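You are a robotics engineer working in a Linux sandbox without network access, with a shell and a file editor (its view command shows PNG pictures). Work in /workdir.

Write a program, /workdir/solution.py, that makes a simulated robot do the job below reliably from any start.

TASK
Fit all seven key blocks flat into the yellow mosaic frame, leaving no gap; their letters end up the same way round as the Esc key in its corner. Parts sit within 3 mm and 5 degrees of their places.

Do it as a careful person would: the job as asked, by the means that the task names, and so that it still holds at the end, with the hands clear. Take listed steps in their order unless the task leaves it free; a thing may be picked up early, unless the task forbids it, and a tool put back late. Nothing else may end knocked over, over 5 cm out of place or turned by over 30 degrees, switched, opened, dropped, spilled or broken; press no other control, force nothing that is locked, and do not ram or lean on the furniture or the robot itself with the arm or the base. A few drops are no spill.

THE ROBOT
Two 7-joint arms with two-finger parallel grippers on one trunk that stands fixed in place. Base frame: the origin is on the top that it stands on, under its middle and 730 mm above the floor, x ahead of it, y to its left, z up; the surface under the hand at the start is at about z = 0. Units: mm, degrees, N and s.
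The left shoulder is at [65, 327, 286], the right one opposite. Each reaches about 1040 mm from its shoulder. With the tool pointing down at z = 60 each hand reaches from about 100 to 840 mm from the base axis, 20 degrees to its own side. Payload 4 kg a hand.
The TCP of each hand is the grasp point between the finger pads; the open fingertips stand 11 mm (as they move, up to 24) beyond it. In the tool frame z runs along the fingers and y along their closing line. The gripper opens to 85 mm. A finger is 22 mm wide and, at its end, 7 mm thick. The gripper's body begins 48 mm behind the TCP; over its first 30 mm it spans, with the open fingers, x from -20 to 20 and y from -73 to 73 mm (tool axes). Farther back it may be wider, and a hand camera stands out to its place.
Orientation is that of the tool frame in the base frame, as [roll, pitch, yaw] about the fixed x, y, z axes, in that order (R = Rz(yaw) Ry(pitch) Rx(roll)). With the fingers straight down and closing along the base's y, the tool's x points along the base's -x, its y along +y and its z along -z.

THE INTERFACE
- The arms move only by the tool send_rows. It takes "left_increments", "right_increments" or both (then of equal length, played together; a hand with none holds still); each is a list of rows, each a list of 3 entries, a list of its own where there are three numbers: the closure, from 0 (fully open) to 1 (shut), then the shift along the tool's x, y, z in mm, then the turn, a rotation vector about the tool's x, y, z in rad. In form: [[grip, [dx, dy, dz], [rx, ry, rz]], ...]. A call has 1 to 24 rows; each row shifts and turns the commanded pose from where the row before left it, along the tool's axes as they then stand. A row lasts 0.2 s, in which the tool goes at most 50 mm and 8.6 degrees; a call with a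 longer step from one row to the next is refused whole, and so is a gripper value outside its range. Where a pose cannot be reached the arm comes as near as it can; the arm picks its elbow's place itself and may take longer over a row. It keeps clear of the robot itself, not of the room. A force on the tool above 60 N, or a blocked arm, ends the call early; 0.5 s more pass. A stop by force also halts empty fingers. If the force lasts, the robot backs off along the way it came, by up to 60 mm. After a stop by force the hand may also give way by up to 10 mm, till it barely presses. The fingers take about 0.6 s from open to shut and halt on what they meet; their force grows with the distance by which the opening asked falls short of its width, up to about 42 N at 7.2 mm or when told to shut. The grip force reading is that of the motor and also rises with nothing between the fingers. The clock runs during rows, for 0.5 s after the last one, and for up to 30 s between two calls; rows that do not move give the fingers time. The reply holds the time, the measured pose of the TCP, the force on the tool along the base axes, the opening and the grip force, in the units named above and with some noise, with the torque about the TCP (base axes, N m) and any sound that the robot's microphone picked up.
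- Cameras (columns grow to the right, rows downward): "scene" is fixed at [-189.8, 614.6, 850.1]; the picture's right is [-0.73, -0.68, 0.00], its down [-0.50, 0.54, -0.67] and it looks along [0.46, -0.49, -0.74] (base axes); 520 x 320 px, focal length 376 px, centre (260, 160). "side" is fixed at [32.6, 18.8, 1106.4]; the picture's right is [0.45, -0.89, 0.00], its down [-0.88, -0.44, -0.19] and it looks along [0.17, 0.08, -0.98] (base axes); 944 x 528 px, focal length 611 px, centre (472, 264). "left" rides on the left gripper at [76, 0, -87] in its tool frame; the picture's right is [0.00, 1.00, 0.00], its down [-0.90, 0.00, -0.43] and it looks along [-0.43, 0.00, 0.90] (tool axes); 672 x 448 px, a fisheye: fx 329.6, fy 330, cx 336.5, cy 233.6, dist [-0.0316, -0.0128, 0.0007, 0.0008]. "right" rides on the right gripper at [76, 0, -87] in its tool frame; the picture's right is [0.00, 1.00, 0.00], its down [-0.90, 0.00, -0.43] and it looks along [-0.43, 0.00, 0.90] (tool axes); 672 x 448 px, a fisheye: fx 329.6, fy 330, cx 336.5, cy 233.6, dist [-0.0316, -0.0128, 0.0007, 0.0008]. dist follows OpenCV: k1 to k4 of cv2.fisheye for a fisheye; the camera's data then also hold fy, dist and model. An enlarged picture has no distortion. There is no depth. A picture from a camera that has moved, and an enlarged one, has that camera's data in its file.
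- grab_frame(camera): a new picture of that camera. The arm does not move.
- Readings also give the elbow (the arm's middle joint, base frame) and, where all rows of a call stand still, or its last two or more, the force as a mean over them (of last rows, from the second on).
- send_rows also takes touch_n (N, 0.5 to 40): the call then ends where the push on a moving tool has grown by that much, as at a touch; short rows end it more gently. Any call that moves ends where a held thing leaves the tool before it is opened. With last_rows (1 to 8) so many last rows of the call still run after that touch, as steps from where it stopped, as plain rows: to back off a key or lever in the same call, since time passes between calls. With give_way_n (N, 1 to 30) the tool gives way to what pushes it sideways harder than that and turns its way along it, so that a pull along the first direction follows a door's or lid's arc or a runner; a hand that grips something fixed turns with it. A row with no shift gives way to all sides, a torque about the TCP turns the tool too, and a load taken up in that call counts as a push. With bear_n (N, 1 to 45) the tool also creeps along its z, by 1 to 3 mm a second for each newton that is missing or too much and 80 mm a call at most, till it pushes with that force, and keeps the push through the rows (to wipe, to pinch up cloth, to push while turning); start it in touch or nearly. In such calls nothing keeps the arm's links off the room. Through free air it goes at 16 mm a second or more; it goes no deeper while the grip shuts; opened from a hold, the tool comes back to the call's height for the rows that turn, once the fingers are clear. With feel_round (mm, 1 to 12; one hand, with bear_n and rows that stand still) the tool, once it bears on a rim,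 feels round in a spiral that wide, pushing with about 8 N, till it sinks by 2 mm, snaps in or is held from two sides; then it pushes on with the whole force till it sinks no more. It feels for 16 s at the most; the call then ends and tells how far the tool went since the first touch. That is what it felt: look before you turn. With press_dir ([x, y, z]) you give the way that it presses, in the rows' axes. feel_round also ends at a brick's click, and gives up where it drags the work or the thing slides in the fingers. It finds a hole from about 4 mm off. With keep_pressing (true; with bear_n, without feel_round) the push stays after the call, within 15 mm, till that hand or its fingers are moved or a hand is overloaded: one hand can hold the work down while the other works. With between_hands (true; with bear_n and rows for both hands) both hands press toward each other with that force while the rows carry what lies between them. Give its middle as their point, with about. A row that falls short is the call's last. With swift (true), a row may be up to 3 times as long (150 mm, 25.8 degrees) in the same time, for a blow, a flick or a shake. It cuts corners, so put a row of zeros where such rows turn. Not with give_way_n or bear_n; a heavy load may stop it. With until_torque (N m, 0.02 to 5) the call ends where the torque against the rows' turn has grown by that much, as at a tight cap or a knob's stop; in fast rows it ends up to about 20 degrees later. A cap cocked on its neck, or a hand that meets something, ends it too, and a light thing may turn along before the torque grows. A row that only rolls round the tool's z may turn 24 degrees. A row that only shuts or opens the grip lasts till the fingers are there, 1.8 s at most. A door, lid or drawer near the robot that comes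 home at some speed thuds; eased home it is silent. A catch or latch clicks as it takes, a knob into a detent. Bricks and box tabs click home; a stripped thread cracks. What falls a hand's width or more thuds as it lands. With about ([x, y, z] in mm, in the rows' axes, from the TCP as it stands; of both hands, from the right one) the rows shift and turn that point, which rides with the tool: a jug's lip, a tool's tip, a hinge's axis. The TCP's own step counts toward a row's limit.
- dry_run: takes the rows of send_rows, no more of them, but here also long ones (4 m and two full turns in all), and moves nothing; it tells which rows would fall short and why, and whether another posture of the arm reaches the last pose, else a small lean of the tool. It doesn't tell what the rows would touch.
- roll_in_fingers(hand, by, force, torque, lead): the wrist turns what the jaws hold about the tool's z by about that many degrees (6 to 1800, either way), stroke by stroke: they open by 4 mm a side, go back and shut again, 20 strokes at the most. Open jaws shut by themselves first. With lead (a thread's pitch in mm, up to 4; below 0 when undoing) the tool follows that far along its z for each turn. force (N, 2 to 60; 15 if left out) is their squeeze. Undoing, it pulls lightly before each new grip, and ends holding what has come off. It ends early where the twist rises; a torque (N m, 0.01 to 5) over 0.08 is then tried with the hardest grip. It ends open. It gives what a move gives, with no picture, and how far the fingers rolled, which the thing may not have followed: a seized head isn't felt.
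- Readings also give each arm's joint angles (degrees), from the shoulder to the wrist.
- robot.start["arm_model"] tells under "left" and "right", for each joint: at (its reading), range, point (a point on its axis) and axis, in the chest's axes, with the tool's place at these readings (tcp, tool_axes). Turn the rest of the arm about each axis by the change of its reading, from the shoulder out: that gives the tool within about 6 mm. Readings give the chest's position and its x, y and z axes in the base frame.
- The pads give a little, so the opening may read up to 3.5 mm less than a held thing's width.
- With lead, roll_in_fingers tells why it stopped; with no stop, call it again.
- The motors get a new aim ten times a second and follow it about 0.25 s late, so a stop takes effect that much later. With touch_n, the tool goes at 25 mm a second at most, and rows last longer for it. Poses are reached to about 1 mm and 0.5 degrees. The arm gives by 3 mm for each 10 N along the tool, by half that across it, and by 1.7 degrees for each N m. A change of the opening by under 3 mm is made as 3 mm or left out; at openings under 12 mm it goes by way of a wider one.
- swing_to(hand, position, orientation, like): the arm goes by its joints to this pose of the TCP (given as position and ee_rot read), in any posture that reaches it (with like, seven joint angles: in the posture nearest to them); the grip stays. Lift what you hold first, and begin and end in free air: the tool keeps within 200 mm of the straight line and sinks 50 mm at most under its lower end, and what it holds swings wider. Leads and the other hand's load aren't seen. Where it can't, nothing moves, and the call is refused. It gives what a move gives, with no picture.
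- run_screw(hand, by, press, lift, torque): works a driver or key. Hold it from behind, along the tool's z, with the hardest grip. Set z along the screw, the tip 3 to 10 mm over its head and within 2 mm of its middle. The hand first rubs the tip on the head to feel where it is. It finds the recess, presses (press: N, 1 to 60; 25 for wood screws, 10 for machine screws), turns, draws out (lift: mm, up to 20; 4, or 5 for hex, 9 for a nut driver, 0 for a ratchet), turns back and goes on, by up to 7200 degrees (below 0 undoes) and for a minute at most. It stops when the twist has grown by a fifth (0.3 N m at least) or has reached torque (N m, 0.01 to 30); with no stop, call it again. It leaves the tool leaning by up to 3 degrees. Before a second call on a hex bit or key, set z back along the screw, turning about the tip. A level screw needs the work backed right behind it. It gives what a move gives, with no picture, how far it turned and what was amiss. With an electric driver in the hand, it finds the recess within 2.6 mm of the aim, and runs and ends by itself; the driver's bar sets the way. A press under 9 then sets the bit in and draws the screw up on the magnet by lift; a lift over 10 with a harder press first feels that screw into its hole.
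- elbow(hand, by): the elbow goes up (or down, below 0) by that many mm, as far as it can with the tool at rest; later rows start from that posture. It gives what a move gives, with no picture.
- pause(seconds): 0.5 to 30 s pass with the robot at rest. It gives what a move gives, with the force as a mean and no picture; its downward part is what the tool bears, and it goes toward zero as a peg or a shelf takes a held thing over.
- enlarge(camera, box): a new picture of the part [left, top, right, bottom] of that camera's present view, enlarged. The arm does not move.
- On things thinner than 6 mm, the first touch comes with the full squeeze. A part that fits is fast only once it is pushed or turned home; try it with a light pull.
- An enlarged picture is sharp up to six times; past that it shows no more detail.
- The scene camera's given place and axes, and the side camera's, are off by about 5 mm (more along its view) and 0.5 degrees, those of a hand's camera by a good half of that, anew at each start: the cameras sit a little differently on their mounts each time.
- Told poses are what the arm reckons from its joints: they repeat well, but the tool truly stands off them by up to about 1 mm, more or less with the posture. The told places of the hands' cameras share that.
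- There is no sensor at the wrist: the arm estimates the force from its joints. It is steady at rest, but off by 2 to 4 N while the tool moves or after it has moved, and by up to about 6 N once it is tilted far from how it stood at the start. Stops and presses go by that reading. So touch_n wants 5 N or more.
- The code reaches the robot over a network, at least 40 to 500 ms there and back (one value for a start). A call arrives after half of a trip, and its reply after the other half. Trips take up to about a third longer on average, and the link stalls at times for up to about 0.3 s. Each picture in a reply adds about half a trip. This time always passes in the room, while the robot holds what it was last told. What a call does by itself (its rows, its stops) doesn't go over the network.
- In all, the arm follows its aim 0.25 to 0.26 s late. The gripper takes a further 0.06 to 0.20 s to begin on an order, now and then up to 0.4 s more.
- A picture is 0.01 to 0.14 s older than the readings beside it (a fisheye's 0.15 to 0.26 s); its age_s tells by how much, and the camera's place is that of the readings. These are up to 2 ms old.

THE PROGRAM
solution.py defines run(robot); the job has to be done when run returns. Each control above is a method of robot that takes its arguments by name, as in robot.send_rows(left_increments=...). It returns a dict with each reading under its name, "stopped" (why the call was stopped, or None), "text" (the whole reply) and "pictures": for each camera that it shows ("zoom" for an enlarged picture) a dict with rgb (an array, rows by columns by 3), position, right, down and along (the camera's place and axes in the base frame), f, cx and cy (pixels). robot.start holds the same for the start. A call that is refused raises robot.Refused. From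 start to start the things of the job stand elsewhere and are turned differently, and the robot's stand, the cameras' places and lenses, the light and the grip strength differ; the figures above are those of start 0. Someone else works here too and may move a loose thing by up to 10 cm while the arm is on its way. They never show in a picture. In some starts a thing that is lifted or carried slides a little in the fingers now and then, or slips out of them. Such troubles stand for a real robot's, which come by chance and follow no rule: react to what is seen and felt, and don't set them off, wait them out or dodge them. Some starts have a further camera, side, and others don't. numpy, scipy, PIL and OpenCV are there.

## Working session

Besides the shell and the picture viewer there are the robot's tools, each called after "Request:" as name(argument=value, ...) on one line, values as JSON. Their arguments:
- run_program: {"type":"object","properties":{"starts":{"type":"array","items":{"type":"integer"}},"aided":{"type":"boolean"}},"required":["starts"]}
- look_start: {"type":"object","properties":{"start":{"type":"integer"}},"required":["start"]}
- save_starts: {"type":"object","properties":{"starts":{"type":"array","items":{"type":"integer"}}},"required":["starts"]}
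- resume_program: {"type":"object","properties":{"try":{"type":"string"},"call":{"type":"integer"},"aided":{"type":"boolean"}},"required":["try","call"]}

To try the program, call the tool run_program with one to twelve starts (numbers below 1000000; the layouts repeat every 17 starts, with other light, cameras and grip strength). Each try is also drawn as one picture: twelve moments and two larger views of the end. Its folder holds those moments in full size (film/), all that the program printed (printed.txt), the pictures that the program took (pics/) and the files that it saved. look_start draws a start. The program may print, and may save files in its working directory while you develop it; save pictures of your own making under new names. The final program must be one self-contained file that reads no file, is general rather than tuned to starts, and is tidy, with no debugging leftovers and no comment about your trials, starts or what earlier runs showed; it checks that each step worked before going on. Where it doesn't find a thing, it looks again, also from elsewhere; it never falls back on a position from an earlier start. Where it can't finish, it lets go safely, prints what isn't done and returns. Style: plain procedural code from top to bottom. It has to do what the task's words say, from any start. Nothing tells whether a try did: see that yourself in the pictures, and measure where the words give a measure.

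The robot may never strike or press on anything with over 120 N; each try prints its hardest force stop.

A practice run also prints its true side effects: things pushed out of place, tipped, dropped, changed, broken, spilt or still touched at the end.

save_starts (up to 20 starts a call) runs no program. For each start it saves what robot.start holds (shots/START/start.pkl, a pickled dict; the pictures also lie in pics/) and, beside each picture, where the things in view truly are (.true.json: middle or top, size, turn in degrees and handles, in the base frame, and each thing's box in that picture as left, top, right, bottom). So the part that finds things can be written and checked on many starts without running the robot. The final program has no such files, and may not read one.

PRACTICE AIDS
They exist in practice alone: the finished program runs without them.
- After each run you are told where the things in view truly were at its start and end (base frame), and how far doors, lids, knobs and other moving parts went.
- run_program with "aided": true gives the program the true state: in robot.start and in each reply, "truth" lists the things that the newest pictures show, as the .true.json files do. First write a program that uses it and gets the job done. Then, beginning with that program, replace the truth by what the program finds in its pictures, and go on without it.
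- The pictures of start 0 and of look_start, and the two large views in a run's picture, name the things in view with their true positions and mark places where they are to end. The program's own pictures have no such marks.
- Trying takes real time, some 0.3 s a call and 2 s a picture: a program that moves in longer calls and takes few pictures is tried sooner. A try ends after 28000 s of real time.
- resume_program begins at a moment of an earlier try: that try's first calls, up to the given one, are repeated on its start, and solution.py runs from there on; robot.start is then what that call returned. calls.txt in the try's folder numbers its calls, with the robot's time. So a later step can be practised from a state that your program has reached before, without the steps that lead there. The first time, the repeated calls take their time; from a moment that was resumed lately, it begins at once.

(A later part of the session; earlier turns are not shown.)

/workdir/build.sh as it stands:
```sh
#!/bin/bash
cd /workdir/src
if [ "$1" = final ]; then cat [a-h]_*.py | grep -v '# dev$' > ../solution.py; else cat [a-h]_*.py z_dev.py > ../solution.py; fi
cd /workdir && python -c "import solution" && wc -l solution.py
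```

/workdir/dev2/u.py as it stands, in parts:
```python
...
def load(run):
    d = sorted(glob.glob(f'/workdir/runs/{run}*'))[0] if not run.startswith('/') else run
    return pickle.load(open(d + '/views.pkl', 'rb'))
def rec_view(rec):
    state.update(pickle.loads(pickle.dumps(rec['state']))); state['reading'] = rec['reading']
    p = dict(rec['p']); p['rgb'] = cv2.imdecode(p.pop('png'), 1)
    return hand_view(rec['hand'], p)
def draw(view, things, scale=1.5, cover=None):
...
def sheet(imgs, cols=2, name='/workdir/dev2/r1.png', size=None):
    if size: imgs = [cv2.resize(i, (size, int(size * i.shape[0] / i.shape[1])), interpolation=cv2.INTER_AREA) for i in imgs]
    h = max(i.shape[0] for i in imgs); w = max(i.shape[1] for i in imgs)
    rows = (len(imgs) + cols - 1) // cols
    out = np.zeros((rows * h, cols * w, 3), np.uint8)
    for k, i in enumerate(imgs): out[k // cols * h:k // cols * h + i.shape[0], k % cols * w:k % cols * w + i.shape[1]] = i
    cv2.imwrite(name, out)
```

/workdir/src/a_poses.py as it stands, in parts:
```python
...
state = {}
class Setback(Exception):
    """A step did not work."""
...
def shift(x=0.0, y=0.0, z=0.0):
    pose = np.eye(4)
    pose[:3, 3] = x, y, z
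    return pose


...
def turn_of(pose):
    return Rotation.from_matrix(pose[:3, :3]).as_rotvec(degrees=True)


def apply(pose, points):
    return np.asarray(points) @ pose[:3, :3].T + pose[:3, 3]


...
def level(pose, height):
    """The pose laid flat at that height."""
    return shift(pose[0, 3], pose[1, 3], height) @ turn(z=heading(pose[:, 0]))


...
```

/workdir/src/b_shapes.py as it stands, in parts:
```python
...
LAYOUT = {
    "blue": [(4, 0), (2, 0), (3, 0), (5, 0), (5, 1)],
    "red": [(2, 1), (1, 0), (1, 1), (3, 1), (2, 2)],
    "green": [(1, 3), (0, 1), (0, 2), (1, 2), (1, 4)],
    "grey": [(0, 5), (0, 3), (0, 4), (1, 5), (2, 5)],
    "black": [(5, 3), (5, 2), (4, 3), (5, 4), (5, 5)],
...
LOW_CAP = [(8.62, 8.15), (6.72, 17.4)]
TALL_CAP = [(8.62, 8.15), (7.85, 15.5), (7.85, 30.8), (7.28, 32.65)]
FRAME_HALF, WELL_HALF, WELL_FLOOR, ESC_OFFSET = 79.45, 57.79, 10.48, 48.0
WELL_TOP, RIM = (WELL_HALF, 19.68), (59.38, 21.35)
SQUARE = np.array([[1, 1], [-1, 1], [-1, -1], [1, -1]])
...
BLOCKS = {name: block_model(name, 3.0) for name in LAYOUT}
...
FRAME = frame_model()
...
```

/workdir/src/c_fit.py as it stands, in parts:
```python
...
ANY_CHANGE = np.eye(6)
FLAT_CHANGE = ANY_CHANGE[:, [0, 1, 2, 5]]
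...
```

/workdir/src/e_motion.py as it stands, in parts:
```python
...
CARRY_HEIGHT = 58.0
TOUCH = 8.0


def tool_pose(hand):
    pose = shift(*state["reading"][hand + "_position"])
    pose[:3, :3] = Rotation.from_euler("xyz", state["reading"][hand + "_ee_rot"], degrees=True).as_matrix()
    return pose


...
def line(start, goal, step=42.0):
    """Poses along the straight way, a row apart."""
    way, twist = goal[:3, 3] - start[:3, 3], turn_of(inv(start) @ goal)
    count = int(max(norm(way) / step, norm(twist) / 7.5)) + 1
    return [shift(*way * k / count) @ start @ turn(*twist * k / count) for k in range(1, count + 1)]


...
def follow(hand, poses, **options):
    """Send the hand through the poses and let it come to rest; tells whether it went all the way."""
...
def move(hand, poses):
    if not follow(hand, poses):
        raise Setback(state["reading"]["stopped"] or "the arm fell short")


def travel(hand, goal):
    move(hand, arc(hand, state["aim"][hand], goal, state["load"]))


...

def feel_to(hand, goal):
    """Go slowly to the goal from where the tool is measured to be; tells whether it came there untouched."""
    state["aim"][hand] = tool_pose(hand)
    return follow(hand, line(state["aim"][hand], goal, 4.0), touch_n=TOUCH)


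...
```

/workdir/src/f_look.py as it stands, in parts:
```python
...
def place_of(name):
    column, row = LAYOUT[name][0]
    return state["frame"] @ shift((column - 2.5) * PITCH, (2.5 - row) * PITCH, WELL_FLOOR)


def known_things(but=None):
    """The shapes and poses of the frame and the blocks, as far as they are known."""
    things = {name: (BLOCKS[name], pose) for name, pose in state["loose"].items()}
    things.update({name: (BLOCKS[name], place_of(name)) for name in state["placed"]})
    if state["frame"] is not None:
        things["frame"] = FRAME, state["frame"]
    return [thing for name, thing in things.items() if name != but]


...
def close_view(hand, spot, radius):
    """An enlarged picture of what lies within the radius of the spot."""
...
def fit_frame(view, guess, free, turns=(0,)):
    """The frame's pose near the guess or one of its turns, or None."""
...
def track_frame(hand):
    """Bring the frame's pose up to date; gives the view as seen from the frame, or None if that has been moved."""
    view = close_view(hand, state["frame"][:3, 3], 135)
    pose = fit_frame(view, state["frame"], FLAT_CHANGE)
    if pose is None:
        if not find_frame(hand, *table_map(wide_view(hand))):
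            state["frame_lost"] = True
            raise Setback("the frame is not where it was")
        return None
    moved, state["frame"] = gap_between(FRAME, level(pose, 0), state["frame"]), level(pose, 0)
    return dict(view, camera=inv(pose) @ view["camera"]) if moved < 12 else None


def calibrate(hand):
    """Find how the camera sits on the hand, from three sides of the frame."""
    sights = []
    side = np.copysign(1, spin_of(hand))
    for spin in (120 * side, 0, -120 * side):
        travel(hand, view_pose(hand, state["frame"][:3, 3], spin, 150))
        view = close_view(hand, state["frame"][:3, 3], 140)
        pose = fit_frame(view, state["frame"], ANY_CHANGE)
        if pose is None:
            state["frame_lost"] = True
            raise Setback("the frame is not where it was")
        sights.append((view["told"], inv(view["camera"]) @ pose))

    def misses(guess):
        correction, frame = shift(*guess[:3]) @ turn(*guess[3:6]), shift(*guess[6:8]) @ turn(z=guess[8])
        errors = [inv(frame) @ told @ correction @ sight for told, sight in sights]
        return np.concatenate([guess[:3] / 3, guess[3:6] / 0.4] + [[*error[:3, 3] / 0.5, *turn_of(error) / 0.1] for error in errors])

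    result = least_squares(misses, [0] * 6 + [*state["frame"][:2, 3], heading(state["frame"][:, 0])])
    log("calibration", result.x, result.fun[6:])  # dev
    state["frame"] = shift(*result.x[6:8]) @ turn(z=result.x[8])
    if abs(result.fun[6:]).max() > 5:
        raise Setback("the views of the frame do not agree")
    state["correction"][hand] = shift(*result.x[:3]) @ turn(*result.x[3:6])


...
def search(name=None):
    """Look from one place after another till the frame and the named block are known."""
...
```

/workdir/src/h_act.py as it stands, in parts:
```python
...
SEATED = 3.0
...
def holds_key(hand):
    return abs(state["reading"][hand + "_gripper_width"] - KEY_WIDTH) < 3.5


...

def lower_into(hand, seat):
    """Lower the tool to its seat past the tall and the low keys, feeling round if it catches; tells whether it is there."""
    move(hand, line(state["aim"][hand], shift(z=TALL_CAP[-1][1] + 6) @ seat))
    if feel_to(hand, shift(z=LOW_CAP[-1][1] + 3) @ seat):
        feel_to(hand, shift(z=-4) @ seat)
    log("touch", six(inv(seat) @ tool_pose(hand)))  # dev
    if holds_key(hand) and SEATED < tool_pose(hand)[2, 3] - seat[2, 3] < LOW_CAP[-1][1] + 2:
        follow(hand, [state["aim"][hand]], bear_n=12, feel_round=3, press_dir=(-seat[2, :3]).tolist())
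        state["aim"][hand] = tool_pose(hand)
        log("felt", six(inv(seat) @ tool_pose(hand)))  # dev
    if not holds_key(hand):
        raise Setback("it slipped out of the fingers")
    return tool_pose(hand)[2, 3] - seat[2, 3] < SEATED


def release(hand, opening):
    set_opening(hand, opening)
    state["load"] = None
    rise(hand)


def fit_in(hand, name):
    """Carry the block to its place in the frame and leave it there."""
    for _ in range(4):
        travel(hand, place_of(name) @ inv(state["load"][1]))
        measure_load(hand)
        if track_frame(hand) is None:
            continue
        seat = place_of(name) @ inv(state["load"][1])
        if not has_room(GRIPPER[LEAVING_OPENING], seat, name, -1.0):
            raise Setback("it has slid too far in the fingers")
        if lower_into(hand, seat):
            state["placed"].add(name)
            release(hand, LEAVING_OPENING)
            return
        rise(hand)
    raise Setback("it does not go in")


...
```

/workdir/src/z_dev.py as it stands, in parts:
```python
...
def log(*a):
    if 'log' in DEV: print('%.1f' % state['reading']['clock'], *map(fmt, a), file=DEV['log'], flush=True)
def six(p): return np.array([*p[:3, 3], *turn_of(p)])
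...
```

```bash
cd /workdir/runs; grep -A12 "held black" 009_start2/log.txt | cut -c1-210; echo; grep -m1 -A22 "held grey" 009_start0/log.txt | cut -c1-210; grep -n -i "feel_round" 009_start*/calls.txt | cut -c1-400; grep -B3 -A10 "^224.5 last" 009_start2/log.txt | cut -c1-200
```

```text
341.6 held black 0.73 [ 1.47 -0.3  -1.86 -0.    0.06  0.3 ]
341.6 PIC 61 fit_in/track_frame/close_view
341.6 frame 0.72 [0.63 0.65 0.13 0.   0.   0.02]
343.6   > l 2  [231. 217.  94.] err [-0.48  1.56  0.03] q [ -9  28 -53 136  30  39 -45] F [0.4, -2.3, 4.1] w 16.00 
345.4   > l 6 touch_n [232. 215.  76.] err [ 0.42 -0.34 -0.32] q [ -4  31 -48 137  34  36 -49] F [-0.4, -1.2, 4.3] w 16.00 
346.9   > l 8 touch_n [231. 214.  66.] err [-0.28 -0.84 14.38] q [ -2  32 -46 138  37  34 -51] F [-0.7, -0.6, 2.5] w 16.00 stopped in row 5 (left hand): the force on the tool changed by as much as was asked; th
346.9 touch [ -1.75   0.88 -10.24   0.27  -0.14   0.14]
364.8   > l 2 bear_n,feel_round,press_dir [230. 217.  55.] err [ -1.2   2.3 -10.4] q [  0  33 -41 139  37  31 -50] F [-4.6, -6.5, 10.6] w 16.00 
364.8 felt [-1.89 -0.78  0.35 -0.33 -0.34  0.13]
366.4   > l 2  [230. 217.  56.] err [0.  0.  0.1] q [  0  33 -41 139  37  31 -50] F [0.8, -1.4, 2.4] w 22.80 
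367.4   > l 2  [231. 218.  81.] err [ 0.9   1.7  -2.02] q [ -5  29 -47 137  31  36 -45] F [0.3, 0.2, 3.7] w 22.80 
369.6   > l 5  [294. 277. 158.] err [ 0.3   2.04 -1.5 ] q [-45  13 -67 133  19  43  -9] F [0.9, -1.4, 1.0] w 84.70 
369.6 PIC 62 check_mosaic/track_frame/close_view

217.6 held grey 0.57 [ 0.18  0.26 -1.28 -0.   -0.23  0.45]
217.6 PIC 41 fit_in/track_frame/close_view
217.6 frame 0.65 [ 0.38 -0.15 -0.5   0.    0.    0.04]
219.4   > l 2  [250.  -0.  93.] err [ 1.1  -0.52  0.75] q [ 82  29  29 117 -22  38 -73] F [-0.4, -1.5, 1.7] w 15.90 
221.2   > l 6 touch_n [250.  -0.  74.] err [ 0.8  -0.62 -0.  ] q [ 79  31  27 118 -24  35 -70] F [-0.1, 1.4, 1.8] w 15.90 
222.9   > l 8 touch_n [250.   0.  64.] err [ 0.6  -0.12 13.8 ] q [ 78  33  26 118 -26  33 -69] F [-0.7, 0.3, 0.3] w 15.90 stopped in row 5 (left hand): the force on the tool changed by as much as was asked; the
222.9 touch [ 0.45  0.45 -9.79 -0.1  -0.23  0.17]
240.7   > l 2 bear_n,feel_round,press_dir [251.   4.  54.] err [  1.8   3.3 -10.1] q [ 76  34  24 119 -26  31 -68] F [-0.1, -5.2, 7.5] w 15.90 
240.7 felt [ 3.8  -1.18  0.32 -0.5  -0.43  0.07]
242.4   > l 2  [251.   4.  54.] err [-0.1 -0.2  0. ] q [ 76  34  24 119 -26  31 -68] F [-0.6, 0.4, 0.1] w 22.90 
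243.4   > l 2  [250.   8.  78.] err [-1.2   4.3  -4.04] q [ 79  30  27 119 -24  35 -71] F [1.5, 1.2, -0.2] w 22.90 
245.9   > l 5  [308.  -4. 156.] err [-1.28  4.75 -4.  ] q [ 77  27  34 105 -18  52 -78] F [-1.1, -0.2, 0.0] w 85.30 
245.9 PIC 42 check_mosaic/track_frame/close_view
245.9 frame 0.66 [-0.61 -1.13 -0.75  0.    0.   -0.47]
248.3   > l 7  [188. 125. 156.] err [-2.26  3.02 -3.6 ] q [ 91   5  36 134  -4  41 -94] F [-2.2, 1.1, 2.1] w 85.30 
248.3 PIC 43 check_mosaic/track_frame/close_view
248.3 frame 0.54 [-0.25  0.51  0.4   0.    0.    0.13]
248.3 check blue 0.66 True 1.85 [ 0.83  1.17 -0.43  0.45  0.2   0.37]
248.3 check red 0.66 True 2.11 [ 1.39  1.02 -0.01  0.27  0.36  0.72]
248.3 check green 0.71 True 3.26 [ 2.59  0.88  0.24 -0.12  0.54  0.75]
248.3 check grey 0.66 True 3.99 [ 3.48  0.69  0.13 -0.61  0.11  1.01]
251.9   > l 4  [196.  57. 138.] err [-1.88  2.54 -4.31] q [ 91  16  34 126 -14  41 -90] F [-0.3, 0.2, 0.3] w 85.30 
251.9 PIC 44 move_block/look_at/close_view
221.0 dry run every row is in reach
224.5   > l 4  [346. 417. 127.] err [ 0.84 -1.28  0.04] q [-69  41 -79 126  51  56  63] F [-0.2, 0.5, 3.6] w 32.30 
224.5 PIC 42 move_block/take/close_view
224.5 last look grey 0.63 [ 0.39 -0.34 -0.   -0.   -0.    0.14]
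226.1   > l 3  [346. 418.  85.] err [ 0.71 -1.26  0.54] q [-64  45 -71 130  59  51  56] F [0.5, -0.5, 3.0] w 32.30 
228.7   > l 10 touch_n [346. 420.  52.] err [ 0.88  0.52 -0.26] q [-60  48 -64 131  67  47  50] F [-1.6, -0.6, 4.4] w 32.30 
230.1   > l 2  [346. 420.  52.] err [ 0.88  0.52 -0.26] q [-60  48 -64 131  67  47  50] F [-1.5, -0.6, 4.5] w 0.00 
230.1 SETBACK move_block (grey) the fingers did not close on its tall key
231.5   > l 2  [346. 420.  52.] err [ 0.88  0.52 -0.36] q [-60  48 -64 131  67  47  50] F [-1.6, -0.6, 4.4] w 32.00 
232.5   > l 2  [345. 419.  82.] err [0.58 0.22 0.06] q [-64  44 -70 130  60  50  56] F [-1.4, -0.7, 2.8] w 32.00 
234.7   > l 4  [402. 412. 139.] err [ 0.48  0.18 -0.14] q [-61  43 -76 116  50  61  64] F [-0.2, 0.2, 2.9] w 85.30 
234.7 PIC 43 move_block/look_at/close_view
236.8   > l 6  [273. 442. 139.] err [0.02 0.26 0.06] q [-88  38 -89 134  48  56  70] F [-1.5, -0.2, 2.1] w 85.30 
236.8 PIC 44 move_block/look_at/close_view
```

```bash
cd /workdir/dev2 && cat > t3.py <<'EOF'
from u import *
for run in ('009_start0', '009_start2'):
    V = load(run)
    for i, r in enumerate(V[:-1]):
        if 'check_mosaic' in r['tag'] and 'check_mosaic' in V[i + 1]['tag']:
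            out = []
            for q in (r, V[i + 1]):
                v = rec_view(q); out.append(fit_frame(v, state['frame'], ANY_CHANGE))
            T = r['tool']; way = np.sign((inv(T) @ V[i + 1]['tool'])[1, 3])
            print(run, r['hand'], way, 'second-first in tool axes', T[:3, :3].T @ (out[1][:3, 3] - out[0][:3, 3]) * [1, way, 1], 'z', out[0][2, 3].round(2), out[1][2, 3].round(2), 'tilts', T[:3,:3].T @ turn_of(out[0] @ inv(level(out[0], 0))), T[:3,:3].T @ turn_of(out[1] @ inv(level(out[1], 0))))
EOF
python t3.py
```

```text
009_start0 right 1.0 second-first in tool axes [-0.18 -0.08  0.29] z -0.04 -0.33 tilts [ 0.08 -0.04  0.  ] [-0.12 -0.11  0.  ]
009_start0 right -1.0 second-first in tool axes [-0.01  0.32  0.45] z 0.33 -0.12 tilts [ 0.03 -0.1   0.  ] [ 0.37 -0.15  0.  ]
009_start0 right 1.0 second-first in tool axes [-0.47 -0.79 -0.1 ] z 0.2 0.3 tilts [ 0.24 -0.19 -0.  ] [-0.09  0.03  0.  ]
009_start0 left -1.0 second-first in tool axes [-0.19  0.2  -0.67] z -0.57 0.1 tilts [-0.25 -0.2  -0.  ] [ 0.15 -0.05  0.  ]
009_start0 left -1.0 second-first in tool axes [-2.57 -1.45  3.65] z -0.11 -3.76 tilts [-0.04 -0.31  0.  ] [-1.03 -0.5   0.  ]
009_start0 left 1.0 second-first in tool axes [-0.03  0.67  0.48] z 0.07 -0.41 tilts [0.14 0.21 0.  ] [-0.31  0.24 -0.  ]
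009_start0 left -1.0 second-first in tool axes [ 0.47  1.25 -0.35] z -0.43 -0.09 tilts [0.1  0.16 0.  ] [0.   0.19 0.  ]
009_start0 left 1.0 second-first in tool axes [ 0.68 -0.01 -0.34] z -0.57 -0.23 tilts [ 0.14 -0.08 -0.  ] [-0.38  0.19 -0.  ]
009_start0 left 1.0 second-first in tool axes [-0.23 -0.03  0.19] z -0.02 -0.21 tilts [ 0.12 -0.1   0.  ] [-0.37 -0.2  -0.  ]
009_start2 right -1.0 second-first in tool axes [-0.08  0.58 -0.4 ] z -0.3 0.1 tilts [-0.04 -0.01 -0.  ] [ 0.03 -0.14  0.  ]
009_start2 right -1.0 second-first in tool axes [ 0.31  0.19 -0.67] z -0.24 0.43 tilts [-0.04 -0.08  0.  ] [ 0.04 -0.08  0.  ]
009_start2 right 1.0 second-first in tool axes [0.18 0.17 0.82] z 0.24 -0.58 tilts [ 0.03 -0.11 -0.  ] [-0.12 -0.02  0.  ]
009_start2 left -1.0 second-first in tool axes [-0.96 -0.42  0.31] z -0.19 -0.51 tilts [-0.04 -0.03 -0.  ] [ 0.21 -0.08  0.  ]
009_start2 left 1.0 second-first in tool axes [ 1.08 -0.43 -0.08] z -0.29 -0.21 tilts [ 0.02 -0.17  0.  ] [-0.07  0.03 -0.  ]
009_start2 left 1.0 second-first in tool axes [ 0.38  0.08 -0.4 ] z -0.6 -0.2 tilts [-0.06 -0.04 -0.  ] [ 0.05 -0.05  0.  ]
009_start2 left 1.0 second-first in tool axes [ 0.22  0.16 -0.49] z -0.57 -0.07 tilts [ 0.17 -0.13 -0.  ] [-0.07  0.02  0.  ]
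```

```bash
cd /workdir/dev2 && python - <<'EOF'
import json,glob
t=json.load(open(sorted(glob.glob('/workdir/shots/0/pics/*.true.json'))[0]))
print(str(t)[:900])
EOF
cat > t4.py <<'EOF'
from u import *
V = load('009_start0')
ims = []
for k in (40, 41, 42, 43):
    v = rec_view(V[k]); r = V[k]
    th = []
    if k > 40:
        p = fit_frame(v, state['frame'], FLAT_CHANGE); state['frame'] = p
        th = [(BLOCKS[n], place_of(n), (0, 255, 0), n) for n in state['placed']] + [(FRAME, state['frame'], (255, 0, 255), 'frame')]
        ims.append(draw(v, th, 1.1))
    else:
        name, h = V[41]['state']['load']
        ims.append(draw(v, [(BLOCKS[name], r['tool'] @ h, (0, 255, 0), name)], 1.1, cover=1))
sheet(ims)
EOF
python t4.py
```

```text
{'time_s': 0.0, 'things': [{'name': 'mosaic frame', 'centre': [260.0, 69.0, 14.0], 'size': [159.0, 159.0, 29.0], 'yaw': 35.0, 'tilt': 0, 'foot_top_z': [0.0, 29.0], 'box': [93, -21, 273, 169]}, {'name': 'blue key block', 'centre': [353.0, -317.0, 26.0], 'size': [76.0, 38.0, 33.0], 'yaw': -138.0, 'tilt': 0, 'foot_top_z': [9.0, 42.0], 'box': [10, 146, 41, 196]}, {'name': 'red key block', 'centre': [268.0, -189.0, 26.0], 'size': [57.0, 57.0, 33.0], 'yaw': 160.0, 'tilt': 0, 'foot_top_z': [9.0, 42.0], 'box': [37, 91, 72, 139]}, {'name': 'cream key block', 'centre': [308.0, 319.0, 26.0], 'size': [57.0, 57.0, 33.0], 'yaw': -111.0, 'tilt': 0, 'foot_top_z': [9.0, 42.0], 'box': [346, 75, 410, 120]}, {'name': 'green key block', 'centre': [394.0, -199.0, 26.0], 'size': [38.0, 76.0, 33.0], 'yaw': -16.0, 'tilt': 0, 'foot_top_z': [9.0, 42.0], 'box': [45, 174, 78, 203]}, {'name': 'black key block', 'cent
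```

View /workdir/dev2/r1.png

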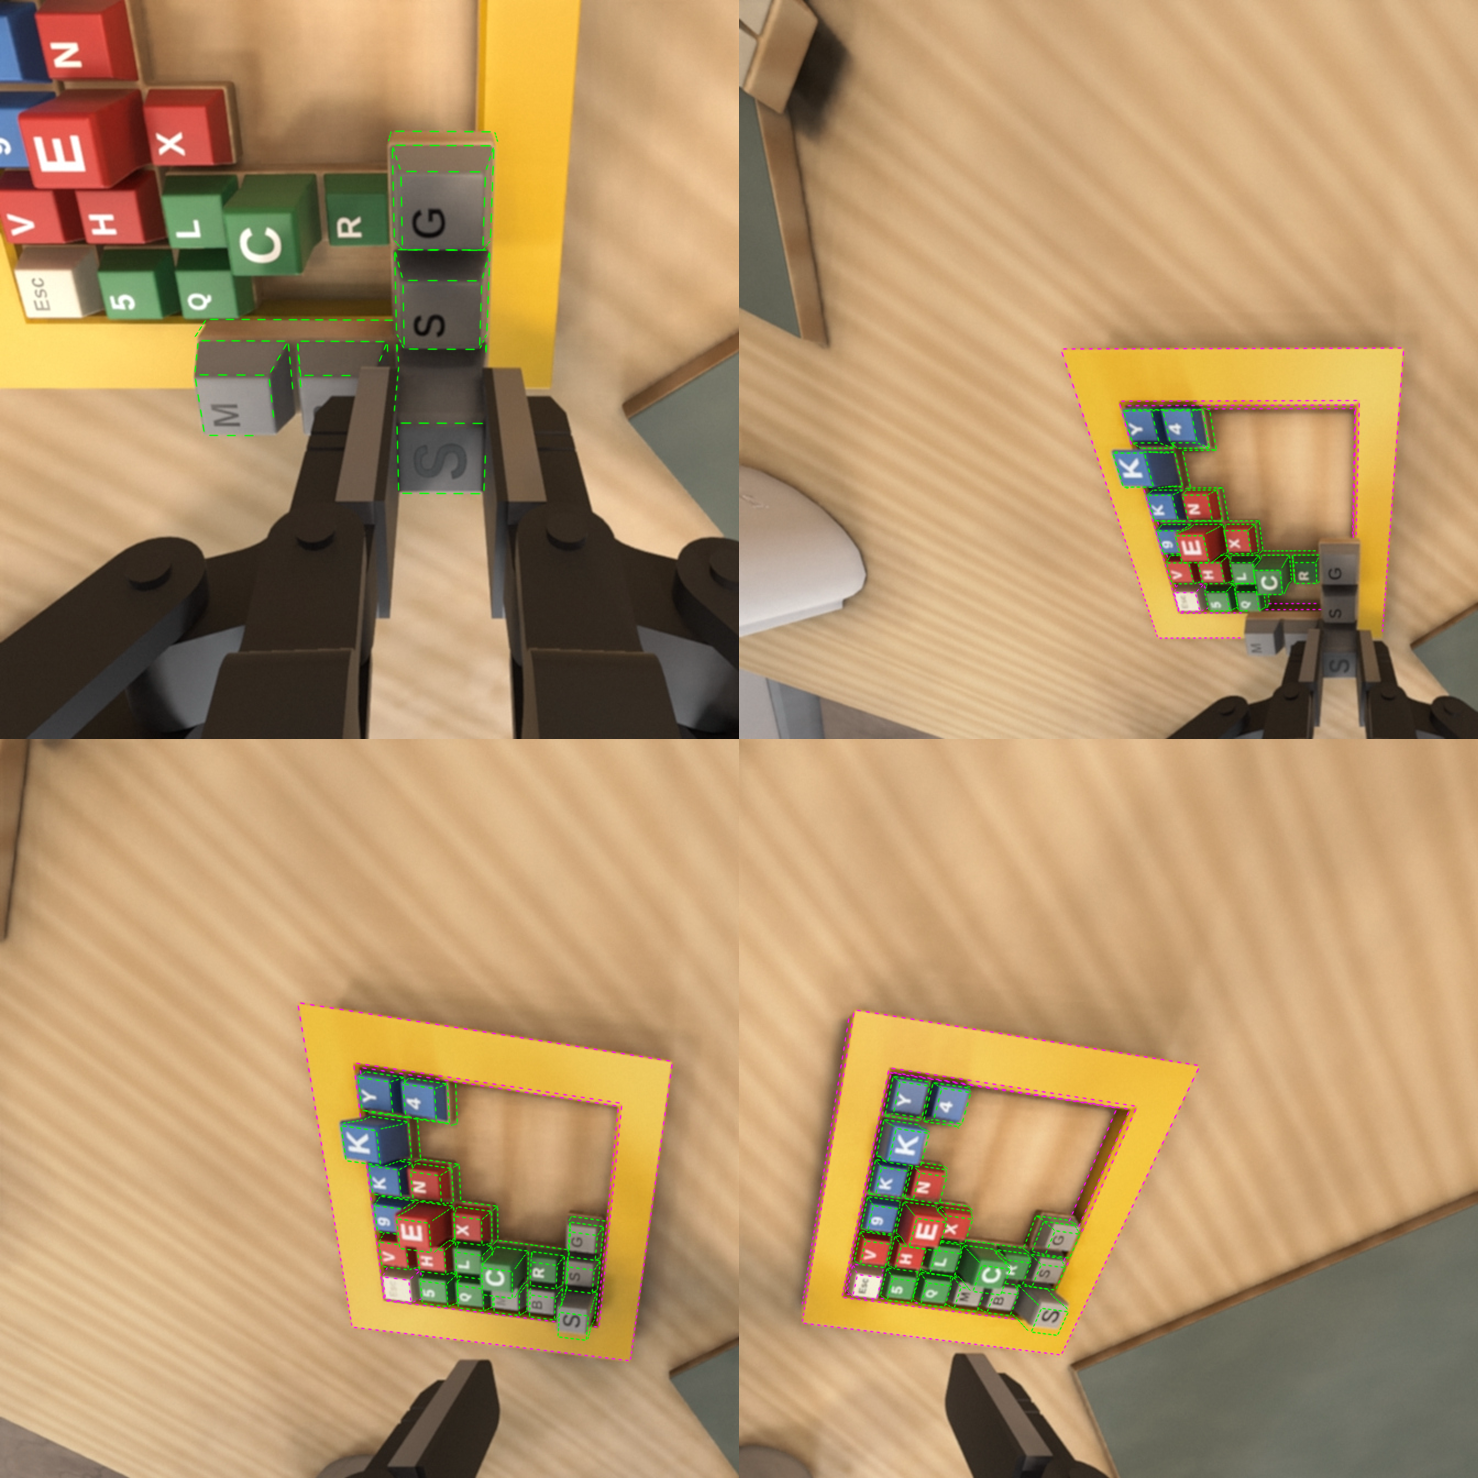

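```bash
cd /workdir/src && cat > /workdir/dev2/ed.py <<'EOF'
def sub(path, old, new, count=1):
    path = '/workdir/src/' + path
    s = open(path).read()
    assert old in s, (path, old)
    open(path, 'w').write(s.replace(old, new) if count == 0 else s.replace(old, new, count))
def between(path, a, b, new):
    path = '/workdir/src/' + path
    s = open(path).read()
    i = s.index(a); j = s.index(b, i) if b else len(s)
    open(path, 'w').write(s[:i] + new + s[j:])
EOF
cd /workdir/dev2 && python - <<'EOF'
from ed import *
sub('b_shapes.py', '79.45, 57.79, 10.48, 48.0', '79.45, 57.79, 11.3, 48.0')
sub('b_shapes.py', '(WELL_HALF, 19.68), (59.38, 21.35)', '(WELL_HALF, 20.7), (59.38, 22.35)')
sub('f_look.py', '''    view = close_view(hand, state["frame"][:3, 3], 135)
    pose = fit_frame(view, state["frame"], FLAT_CHANGE)''', '''    view = close_view(hand, frame_top(), 110)
    pose = fit_frame(view, state["frame"], FLAT_CHANGE)''')
sub('f_look.py', 'close_view(hand, state["frame"][:3, 3], 140)', 'close_view(hand, frame_top(), 120)')
sub('f_look.py', 'close_view(hand, state["frame"][:3, 3], 135)', 'close_view(hand, frame_top(), 135)')
sub('f_look.py', '''def known_things(''', '''def frame_top():
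    return apply(state["frame"], [0, 0, RIM[1]])


def known_things(''')
sub('e_motion.py', '''def feel_to(hand, goal):
    """Go slowly to the goal from where the tool is measured to be; tells whether it came there untouched."""
    state["aim"][hand] = tool_pose(hand)
    return follow(hand, line(state["aim"][hand], goal, 4.0), touch_n=TOUCH)
''', '''def feel_to(hand, *goals, force=8.0):
    """Go slowly through the goals from where the tool is measured to be; tells whether it came through untouched."""
    state["aim"][hand] = tool_pose(hand)
    return follow(hand, [pose for pair in zip([tool_pose(hand), *goals], goals) for pose in line(*pair, 4.0)], touch_n=force)
''')
sub('e_motion.py', 'TOUCH = 8.0\n', '')
between('h_act.py', 'def lower_into(', 'def release(', '''def away_from_rim(name):
    """The direction that leads the block away from the walls of the frame that it is to lie against."""
    columns, rows = zip(*LAYOUT[name])
    return state["frame"][:3, :2] @ [(0 in columns) - (5 in columns), (5 in rows) - (0 in rows)]


def lower_into(hand, name, seat, insist):
    """Lower the tool to its seat, keeping a little off the rim, and further off if it catches; tells whether it is there."""
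    def above(height, off=0.0):
        return shift(*away_from_rim(name) * off + [0, 0, height]) @ seat

    def height():
        if not holds_key(hand):
            raise Setback("it slipped out of the fingers")
        log("touch", six(inv(seat) @ tool_pose(hand)))  # dev
        return tool_pose(hand)[2, 3] - seat[2, 3]

    move(hand, line(state["aim"][hand], above(TALL_CAP[-1][1] + 6, 0.7)))
    if feel_to(hand, above(LOW_CAP[-1][1] + 3, 0.7)):
        feel_to(hand, above(8, 0.7), above(2), above(-4))
    if SEATED < height() < LOW_CAP[-1][1] - 3:
        feel_to(hand, above(13, 2.0), above(7, 2.0), above(2), above(-5), force=14.0)
    if insist and SEATED < height() < LOW_CAP[-1][1] + 2:
        follow(hand, [state["aim"][hand]], bear_n=12, feel_round=3, press_dir=(-seat[2, :3]).tolist())
        feel_to(hand, above(0))
    return height() < SEATED


''')
sub('h_act.py', '''    for _ in range(4):
        travel(hand, place_of(name) @ inv(state["load"][1]))''', '''    for count in range(4):
        travel(hand, place_of(name) @ inv(state["load"][1]))''')
sub('h_act.py', 'lower_into(hand, seat):', 'lower_into(hand, name, seat, insist=count > 0):')
EOF
cd /workdir && ./build.sh && cat > dev2/sum.sh <<'EOF'
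#!/bin/bash
# short digest of a run's log
for d in /workdir/runs/$1*; do echo "== $d"; python - "$d" <<'PY'
import sys,re,numpy as np
L=open(sys.argv[1]+'/log.txt').read().splitlines()
def col(key,i): return [l.split()[i] for l in L if len(l.split())>i and l.split()[1]==key]
f=lambda a:' '.join(a)
print(' found', f(l.split()[2][:3]+':'+l.split()[3] for l in L if l.split()[1:2]==['found']))
print(' stereo', f(col('stereo',3)), '| last', f(col('last',4)), '| held', f(col('held',3)))
print(' lowest', f(l.split()[-2] for l in L if ' stereo ' in l))
fr=np.array(col('frame',2),float); ck=np.array(col('check',3),float); g=np.array(col('check',5),float)
if len(ck): print(' frame min %.2f  check min %.2f gap max %.2f' % (fr.min(), ck.min(), g.max()))
T=[re.search(r'\[(.*)\]',l).group(1).split() for l in L if l.split()[1:2]==['touch']]
T=[t for k,t in enumerate(T) if k==0 or t!=T[k-1]]
print(' touch', f('%.1f'%-float(t[2]) for t in T))
for l in L:
    if 'SETBACK' in l or ' real ' in l or ' search ' in l or ('dry run' in l and 'every row' not in l) or (' plan ' in l and 'False' in l): print('  ',l[:190])
    if ' held ' in l:
        v=np.array(re.search(r'\[(.*)\]',l).group(1).split(),float)
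        if abs(v).max()>2.2: print('  ',l)
    if '  > ' in l and 'stopped' in l and 'as was asked' not in l: print('  ',l[:260])
PY
done
EOF
chmod +x dev2/sum.sh
```

```text
1350 solution.py
```

Request:
run_program(starts=[1,3,4,7,8,12])

```text
start 1: the program ran to its end; ended at 430 s after 229 calls; force stops 0; side effects: none; picture: runs/010_start1/film.png
truly, at the start (base frame, mm): mosaic frame middle [387.0, 179.0, 14.0], turned -165.0 degrees; blue key block middle [412.0, -136.0, 26.0], turned 35.0 degrees; red key block middle [240.0, -45.0, 26.0], turned 53.0 degrees; cream key block middle [291.0, 411.0, 26.0], turned 20.0 degrees; green key block middle [273.0, -152.0, 26.0], turned 37.0 degrees; black key block middle [423.0, 401.0, 23.0], turned -124.0 degrees; orange key block middle [235.0, 549.0, 26.0], turned -8.0 degrees; grey key block middle [350.0, 579.0, 26.0], turned -11.0 degrees; left block board middle [288.0, 475.0, 5.0], turned -89.0 degrees; right block board middle [299.0, -143.0, 5.0], turned -78.0 degrees
truly, at the end (base frame, mm): mosaic frame middle [387.0, 179.0, 14.0], turned -165.0 degrees; blue key block middle [378.0, 136.0, 28.0], turned -165.0 degrees; red key block middle [404.0, 155.0, 28.0], turned -165.0 degrees; cream key block middle [381.0, 168.0, 28.0], turned -165.0 degrees; green key block middle [424.0, 190.0, 28.0], turned -165.0 degrees; black key block middle [345.0, 188.0, 28.0], turned -165.0 degrees; orange key block middle [368.0, 214.0, 28.0], turned -165.0 degrees; grey key block middle [408.0, 215.0, 28.0], turned -165.0 degrees
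move_block blue: the frame is not where it was
move_block black: the fingers did not close on its tall key
move_block black: it is not where it was
Done: all seven blocks lie flat in the frame.

start 3: the program ran to its end; ended at 413 s after 204 calls; force stops 0; side effects: none; picture: runs/010_start3/film.png
truly, at the start (base frame, mm): mosaic frame middle [325.0, 118.0, 14.0], turned -42.0 degrees; blue key block middle [279.0, -75.0, 26.0], turned 62.0 degrees; red key block middle [221.0, 2.0, 26.0], turned -151.0 degrees; cream key block middle [529.0, 340.0, 26.0], turned -145.0 degrees; green key block middle [83.0, -151.0, 26.0], turned 153.0 degrees; black key block middle [546.0, 242.0, 26.0], turned 41.0 degrees; orange key block middle [566.0, 422.0, 26.0], turned -42.0 degrees; grey key block middle [692.0, 324.0, 26.0], turned 74.0 degrees; left block board middle [562.0, 344.0, 5.0], turned -138.0 degrees; right block board middle [179.0, -86.0, 5.0], turned -134.0 degrees
truly, at the end (base frame, mm): mosaic frame middle [325.0, 118.0, 14.0], turned -42.0 degrees; blue key block middle [365.0, 134.0, 28.0], turned -42.0 degrees; red key block middle [337.0, 146.0, 28.0], turned -42.0 degrees; cream key block middle [339.0, 119.0, 28.0], turned -42.0 degrees; green key block middle [296.0, 144.0, 28.0], turned -43.0 degrees; black key block middle [341.0, 78.0, 28.0], turned -42.0 degrees; orange key block middle [305.0, 83.0, 28.0], turned -42.0 degrees; grey key block middle [284.0, 116.0, 28.0], turned -42.0 degrees
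Done: all seven blocks lie flat in the frame.

start 4: the program ran to its end; ended at 371 s after 194 calls; force stops 0; side effects: none; picture: runs/010_start4/film.png
truly, at the start (base frame, mm): mosaic frame middle [368.0, 196.0, 14.0], turned 10.0 degrees; blue key block middle [435.0, -128.0, 25.0], turned 68.0 degrees; red key block middle [391.0, 46.0, 26.0], turned -85.0 degrees; cream key block middle [242.0, 614.0, 26.0], turned -175.0 degrees; green key block middle [279.0, 40.0, 23.0], turned 1.0 degrees; black key block middle [397.0, 453.0, 22.0], turned 4.0 degrees; orange key block middle [329.0, 565.0, 26.0], turned -3.0 degrees; grey key block middle [316.0, 349.0, 21.0], turned -160.0 degrees; right block board middle [303.0, -95.0, 5.0], turned -82.0 degrees; left block board middle [261.0, 495.0, 5.0], turned -85.0 degrees
truly, at the end (base frame, mm): mosaic frame middle [368.0, 196.0, 14.0], turned 10.0 degrees; blue key block middle [380.0, 238.0, 28.0], turned 10.0 degrees; red key block middle [353.0, 223.0, 28.0], turned 10.0 degrees; cream key block middle [375.0, 206.0, 28.0], turned 10.0 degrees; green key block middle [330.0, 189.0, 28.0], turned 9.0 degrees; black key block middle [409.0, 184.0, 28.0], turned 11.0 degrees; orange key block middle [384.0, 159.0, 28.0], turned 10.0 degrees; grey key block middle [344.0, 163.0, 28.0], turned 9.0 degrees
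Done: all seven blocks lie flat in the frame.

start 7: the program ran to its end; ended at 473 s after 219 calls; force stops 0; side effects: none; picture: runs/010_start7/film.png
truly, at the start (base frame, mm): mosaic frame middle [342.0, 106.0, 14.0], turned -11.0 degrees; blue key block middle [360.0, -147.0, 26.0], turned -156.0 degrees; red key block middle [250.0, -202.0, 26.0], turned 89.0 degrees; cream key block middle [232.0, 361.0, 26.0], turned 89.0 degrees; green key block middle [332.0, -326.0, 26.0], turned -121.0 degrees; black key block middle [303.0, 280.0, 25.0], turned 159.0 degrees; orange key block middle [313.0, 461.0, 26.0], turned -39.0 degrees; grey key block middle [400.0, 450.0, 26.0], turned -179.0 degrees; right block board middle [309.0, -211.0, 5.0], turned -85.0 degrees; left block board middle [295.0, 412.0, 5.0], turned -98.0 degrees
truly, at the end (base frame, mm): mosaic frame middle [342.0, 106.0, 14.0], turned -11.0 degrees; blue key block middle [369.0, 141.0, 28.0], turned -11.0 degrees; red key block middle [339.0, 137.0, 28.0], turned -11.0 degrees; cream key block middle [353.0, 114.0, 28.0], turned -12.0 degrees; green key block middle [304.0, 114.0, 28.0], turned -12.0 degrees; black key block middle [376.0, 80.0, 28.0], turned -11.0 degrees; orange key block middle [343.0, 67.0, 28.0], turned -11.0 degrees; grey key block middle [308.0, 84.0, 28.0], turned -11.0 degrees
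move_block cream: stopped in row 7 (left hand): the held thing left the tool; the commanded pose is now the measured one
Done: all seven blocks lie flat in the frame.

start 8: the program ran to its end; ended at 424 s after 212 calls; force stops 0; side effects: none; picture: runs/010_start8/film.png
truly, at the start (base frame, mm): mosaic frame middle [240.0, 200.0, 14.0], turned 62.0 degrees; blue key block middle [393.0, 85.0, 18.0], turned -2.0 degrees; red key block middle [250.0, 29.0, 25.0], turned -86.0 degrees; cream key block middle [285.0, 358.0, 26.0], turned 174.0 degrees; green key block middle [314.0, -188.0, 26.0], turned 40.0 degrees; black key block middle [298.0, 447.0, 26.0], turned 6.0 degrees; orange key block middle [257.0, 530.0, 26.0], turned -98.0 degrees; grey key block middle [321.0, 626.0, 20.0], turned 29.0 degrees; left block board middle [285.0, 475.0, 5.0], turned -89.0 degrees; right block board middle [336.0, -92.0, 5.0], turned -83.0 degrees
truly, at the end (base frame, mm): mosaic frame middle [240.0, 200.0, 14.0], turned 62.0 degrees; blue key block middle [215.0, 235.0, 28.0], turned 62.0 degrees; red key block middle [210.0, 205.0, 28.0], turned 62.0 degrees; cream key block middle [235.0, 213.0, 28.0], turned 62.0 degrees; green key block middle [222.0, 166.0, 28.0], turned 61.0 degrees; black key block middle [275.0, 225.0, 28.0], turned 62.0 degrees; orange key block middle [278.0, 190.0, 28.0], turned 62.0 degrees; grey key block middle [251.0, 161.0, 28.0], turned 62.0 degrees
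Done: all seven blocks lie flat in the frame.

start 12: the program ran to its end; ended at 412 s after 220 calls; force stops 0; side effects: none; picture: runs/010_start12/film.png
truly, at the start (base frame, mm): mosaic frame middle [239.0, 189.0, 14.0], turned -11.0 degrees; blue key block middle [428.0, -66.0, 26.0], turned 96.0 degrees; red key block middle [274.0, 15.0, 26.0], turned -13.0 degrees; cream key block middle [355.0, 365.0, 25.0], turned -55.0 degrees; green key block middle [307.0, -199.0, 26.0], turned 93.0 degrees; black key block middle [335.0, 620.0, 26.0], turned -83.0 degrees; orange key block middle [253.0, 386.0, 26.0], turned -12.0 degrees; grey key block middle [336.0, 522.0, 26.0], turned 144.0 degrees; right block board middle [315.0, -89.0, 5.0], turned -79.0 degrees; left block board middle [303.0, 496.0, 5.0], turned -90.0 degrees
truly, at the end (base frame, mm): mosaic frame middle [241.0, 189.0, 14.0], turned -11.0 degrees; blue key block middle [268.0, 224.0, 28.0], turned -11.0 degrees; red key block middle [237.0, 220.0, 28.0], turned -12.0 degrees; cream key block middle [251.0, 197.0, 28.0], turned -12.0 degrees; green key block middle [203.0, 197.0, 28.0], turned -12.0 degrees; black key block middle [275.0, 163.0, 28.0], turned -11.0 degrees; orange key block middle [243.0, 150.0, 28.0], turned -11.0 degrees; grey key block middle [206.0, 167.0, 28.0], turned -11.0 degrees
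move_block grey: stopped in row 5 (left hand): the held thing left the tool; the commanded pose is now the measured one
Done: all seven blocks lie flat in the frame.
```

```bash
/workdir/dev2/sum.sh 010
```

```text
== /workdir/runs/010_start1
 found bla:0.78 ora:0.65 cre:0.53 blu:0.74 gre:0.69 red:0.75 gre:0.65 blu:0.76 red:0.73 gre:0.73 gre:0.78 bla:0.78 Non:0.42 bla:0.79 bla:0.79 ora:0.77 cre:0.60
 stereo 0.67 0.67 0.60 0.70 0.62 0.65 0.74 0.57 | last 0.62 0.68 0.69 0.76 0.64 0.76 0.74 0.63 | held 0.70 0.73 0.67 0.63 0.80 0.73 0.65
 lowest 6.96 7.50 10.32 9.30 -1.38 0.66 9.78 9.84
 frame min 0.35  check min 0.62 gap max 2.37
 touch 0.1 0.1 0.3 1.0 0.0 -0.4 0.8
   48.1 SETBACK move_block (blue) the frame is not where it was
   144.6 held red 0.73 [-0.61  1.76  6.73  0.    0.23 -0.25]
   288.7 SETBACK move_block (black) the fingers did not close on its tall key
   295.2 SETBACK move_block (black) it is not where it was
   429.7 real 477.90 cpu 74.17
== /workdir/runs/010_start12
 found bla:0.68 gre:0.67 ora:0.57 cre:0.57 red:0.73 gre:0.72 blu:0.73 blu:0.78 red:0.76 gre:0.73 gre:0.70 gre:0.70 gre:0.67 bla:0.72 ora:0.69 cre:0.61
 stereo 0.67 0.60 0.69 0.57 0.63 0.68 0.52 0.56 | last 0.73 0.71 0.71 0.70 0.71 0.67 0.47 0.59 | held 0.72 0.74 0.78 0.63 0.73 0.66 0.57
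 lowest 9.11 8.39 8.86 10.44 8.83 8.94 7.83 0.93
 frame min 0.59  check min 0.54 gap max 1.95
 touch 1.9 -0.8 4.0 2.9 -0.2 0.3 -0.1 1.1
   95.5 held blue 0.72 [ 0.59  0.53  2.45 -0.01  1.35 -0.18]
== /workdir/runs/010_start3
 found bla:0.76 cre:0.55 blu:0.76 ora:0.76 gre:0.71 red:0.74 gre:0.77 blu:0.76 red:0.75 gre:0.72 red:0.63 gre:0.77 bla:0.68 ora:0.72 cre:0.60
 stereo 0.74 0.72 0.70 0.67 0.68 0.63 0.59 0.57 | last 0.73 0.71 0.70 0.66 0.71 0.66 0.58 | held 0.69 0.75 0.79 0.63 0.75 0.66 0.61
 lowest 9.23 9.35 9.03 11.78 8.30 8.24 7.41 9.07
 frame min 0.63  check min 0.60 gap max 2.17
 touch 0.1 -0.5 0.6 1.3 0.4 0.7 0.1
   412.9 real 458.26 cpu 71.75
== /workdir/runs/010_start4
 found cre:0.51 bla:0.81 ora:0.64 gre:0.64 red:0.67 gre:0.70 blu:0.76 blu:0.72 red:0.77 gre:0.78 gre:0.75 bla:0.80 ora:0.77 cre:0.70
 stereo 0.73 0.70 0.74 0.64 0.69 0.53 0.52 | last 0.67 0.70 0.65 0.62 0.58 0.63 0.58 | held 0.67 0.71 0.72 0.68 0.77 0.67 0.56
 lowest 0.39 -0.46 0.51 0.25 -1.35 8.66 9.25
 frame min 0.60  check min 0.54 gap max 1.50
 touch 1.0 -1.1 -0.2 0.0 0.7 1.0 0.6
   263.3 held black 0.77 [ 0.63  0.81 -2.64  0.    0.75  0.31]
   371.3 real 417.50 cpu 68.15
== /workdir/runs/010_start7
 found bla:0.69 ora:0.68 cre:0.55 gre:0.69 red:0.59 blu:0.75 gre:0.68 blu:0.72 red:0.74 gre:0.69 gre:0.72 bla:0.81 ora:0.70 cre:0.75 cre:0.60 cre:0.69
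 stereo 0.66 0.65 0.64 0.57 0.62 0.56 0.55 0.61 | last 0.69 0.74 0.69 0.73 0.78 0.73 0.59 0.60 | held 0.54 0.73 0.76 0.73 0.78 0.64 0.62
 lowest 8.33 8.89 7.91 10.72 1.45 9.39 9.13 9.70
 frame min 0.65  check min 0.65 gap max 1.82
 touch 9.1 1.4 -0.2 0.5 0.5 0.9 0.5 0.2
   109.0 held blue 0.54 [-2.26  0.85  0.25  0.01  9.11 -0.35]
   163.7 held red 0.73 [ 2.92  0.67  0.3  -0.   -0.92 -0.  ]
   327.9 held black 0.78 [-1.    0.22  2.97 -0.   -3.47  0.26]
== /workdir/runs/010_start8
 found bla:0.70 cre:0.57 ora:0.62 blu:0.65 gre:0.61 gre:0.72 red:0.69 blu:0.61 blu:0.70 red:0.76 gre:0.73 gre:0.75 bla:0.75 ora:0.76 cre:0.66
 stereo 0.59 0.69 0.57 0.61 0.59 0.63 0.57 0.49 | last 0.58 0.63 0.65 0.65 0.75 0.64 0.67 0.64 | held 0.69 0.65 0.76 0.65 0.78 0.71 0.62
 lowest -1.34 8.68 2.30 8.52 1.57 8.57 11.75 9.81
 frame min 0.64  check min 0.63 gap max 2.18
 touch 0.2 0.4 0.3 1.3 0.2 1.7 1.3
   78.4 plan blue left False 11.73 [ -0.   -24.3   32.5  -69.28 -69.28 -69.28] [-32.28 404.13  31.62  -1.67  -1.52 120.57] [-80.42 497.53  44.49  56.23  20.94 110.42]
   200.0 held red 0.65 [-3.4   0.78  2.98  0.   -0.42 -0.73]
   423.5 real 442.90 cpu 82.58Traceback (most recent call last):
  File "<stdin>", line 16, in <module>
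ValueError: could not convert string to float: '105.]'
Traceback (most recent call last):
  File "<stdin>", line 16, in <module>
ValueError: could not convert string to float: '106.]'
```

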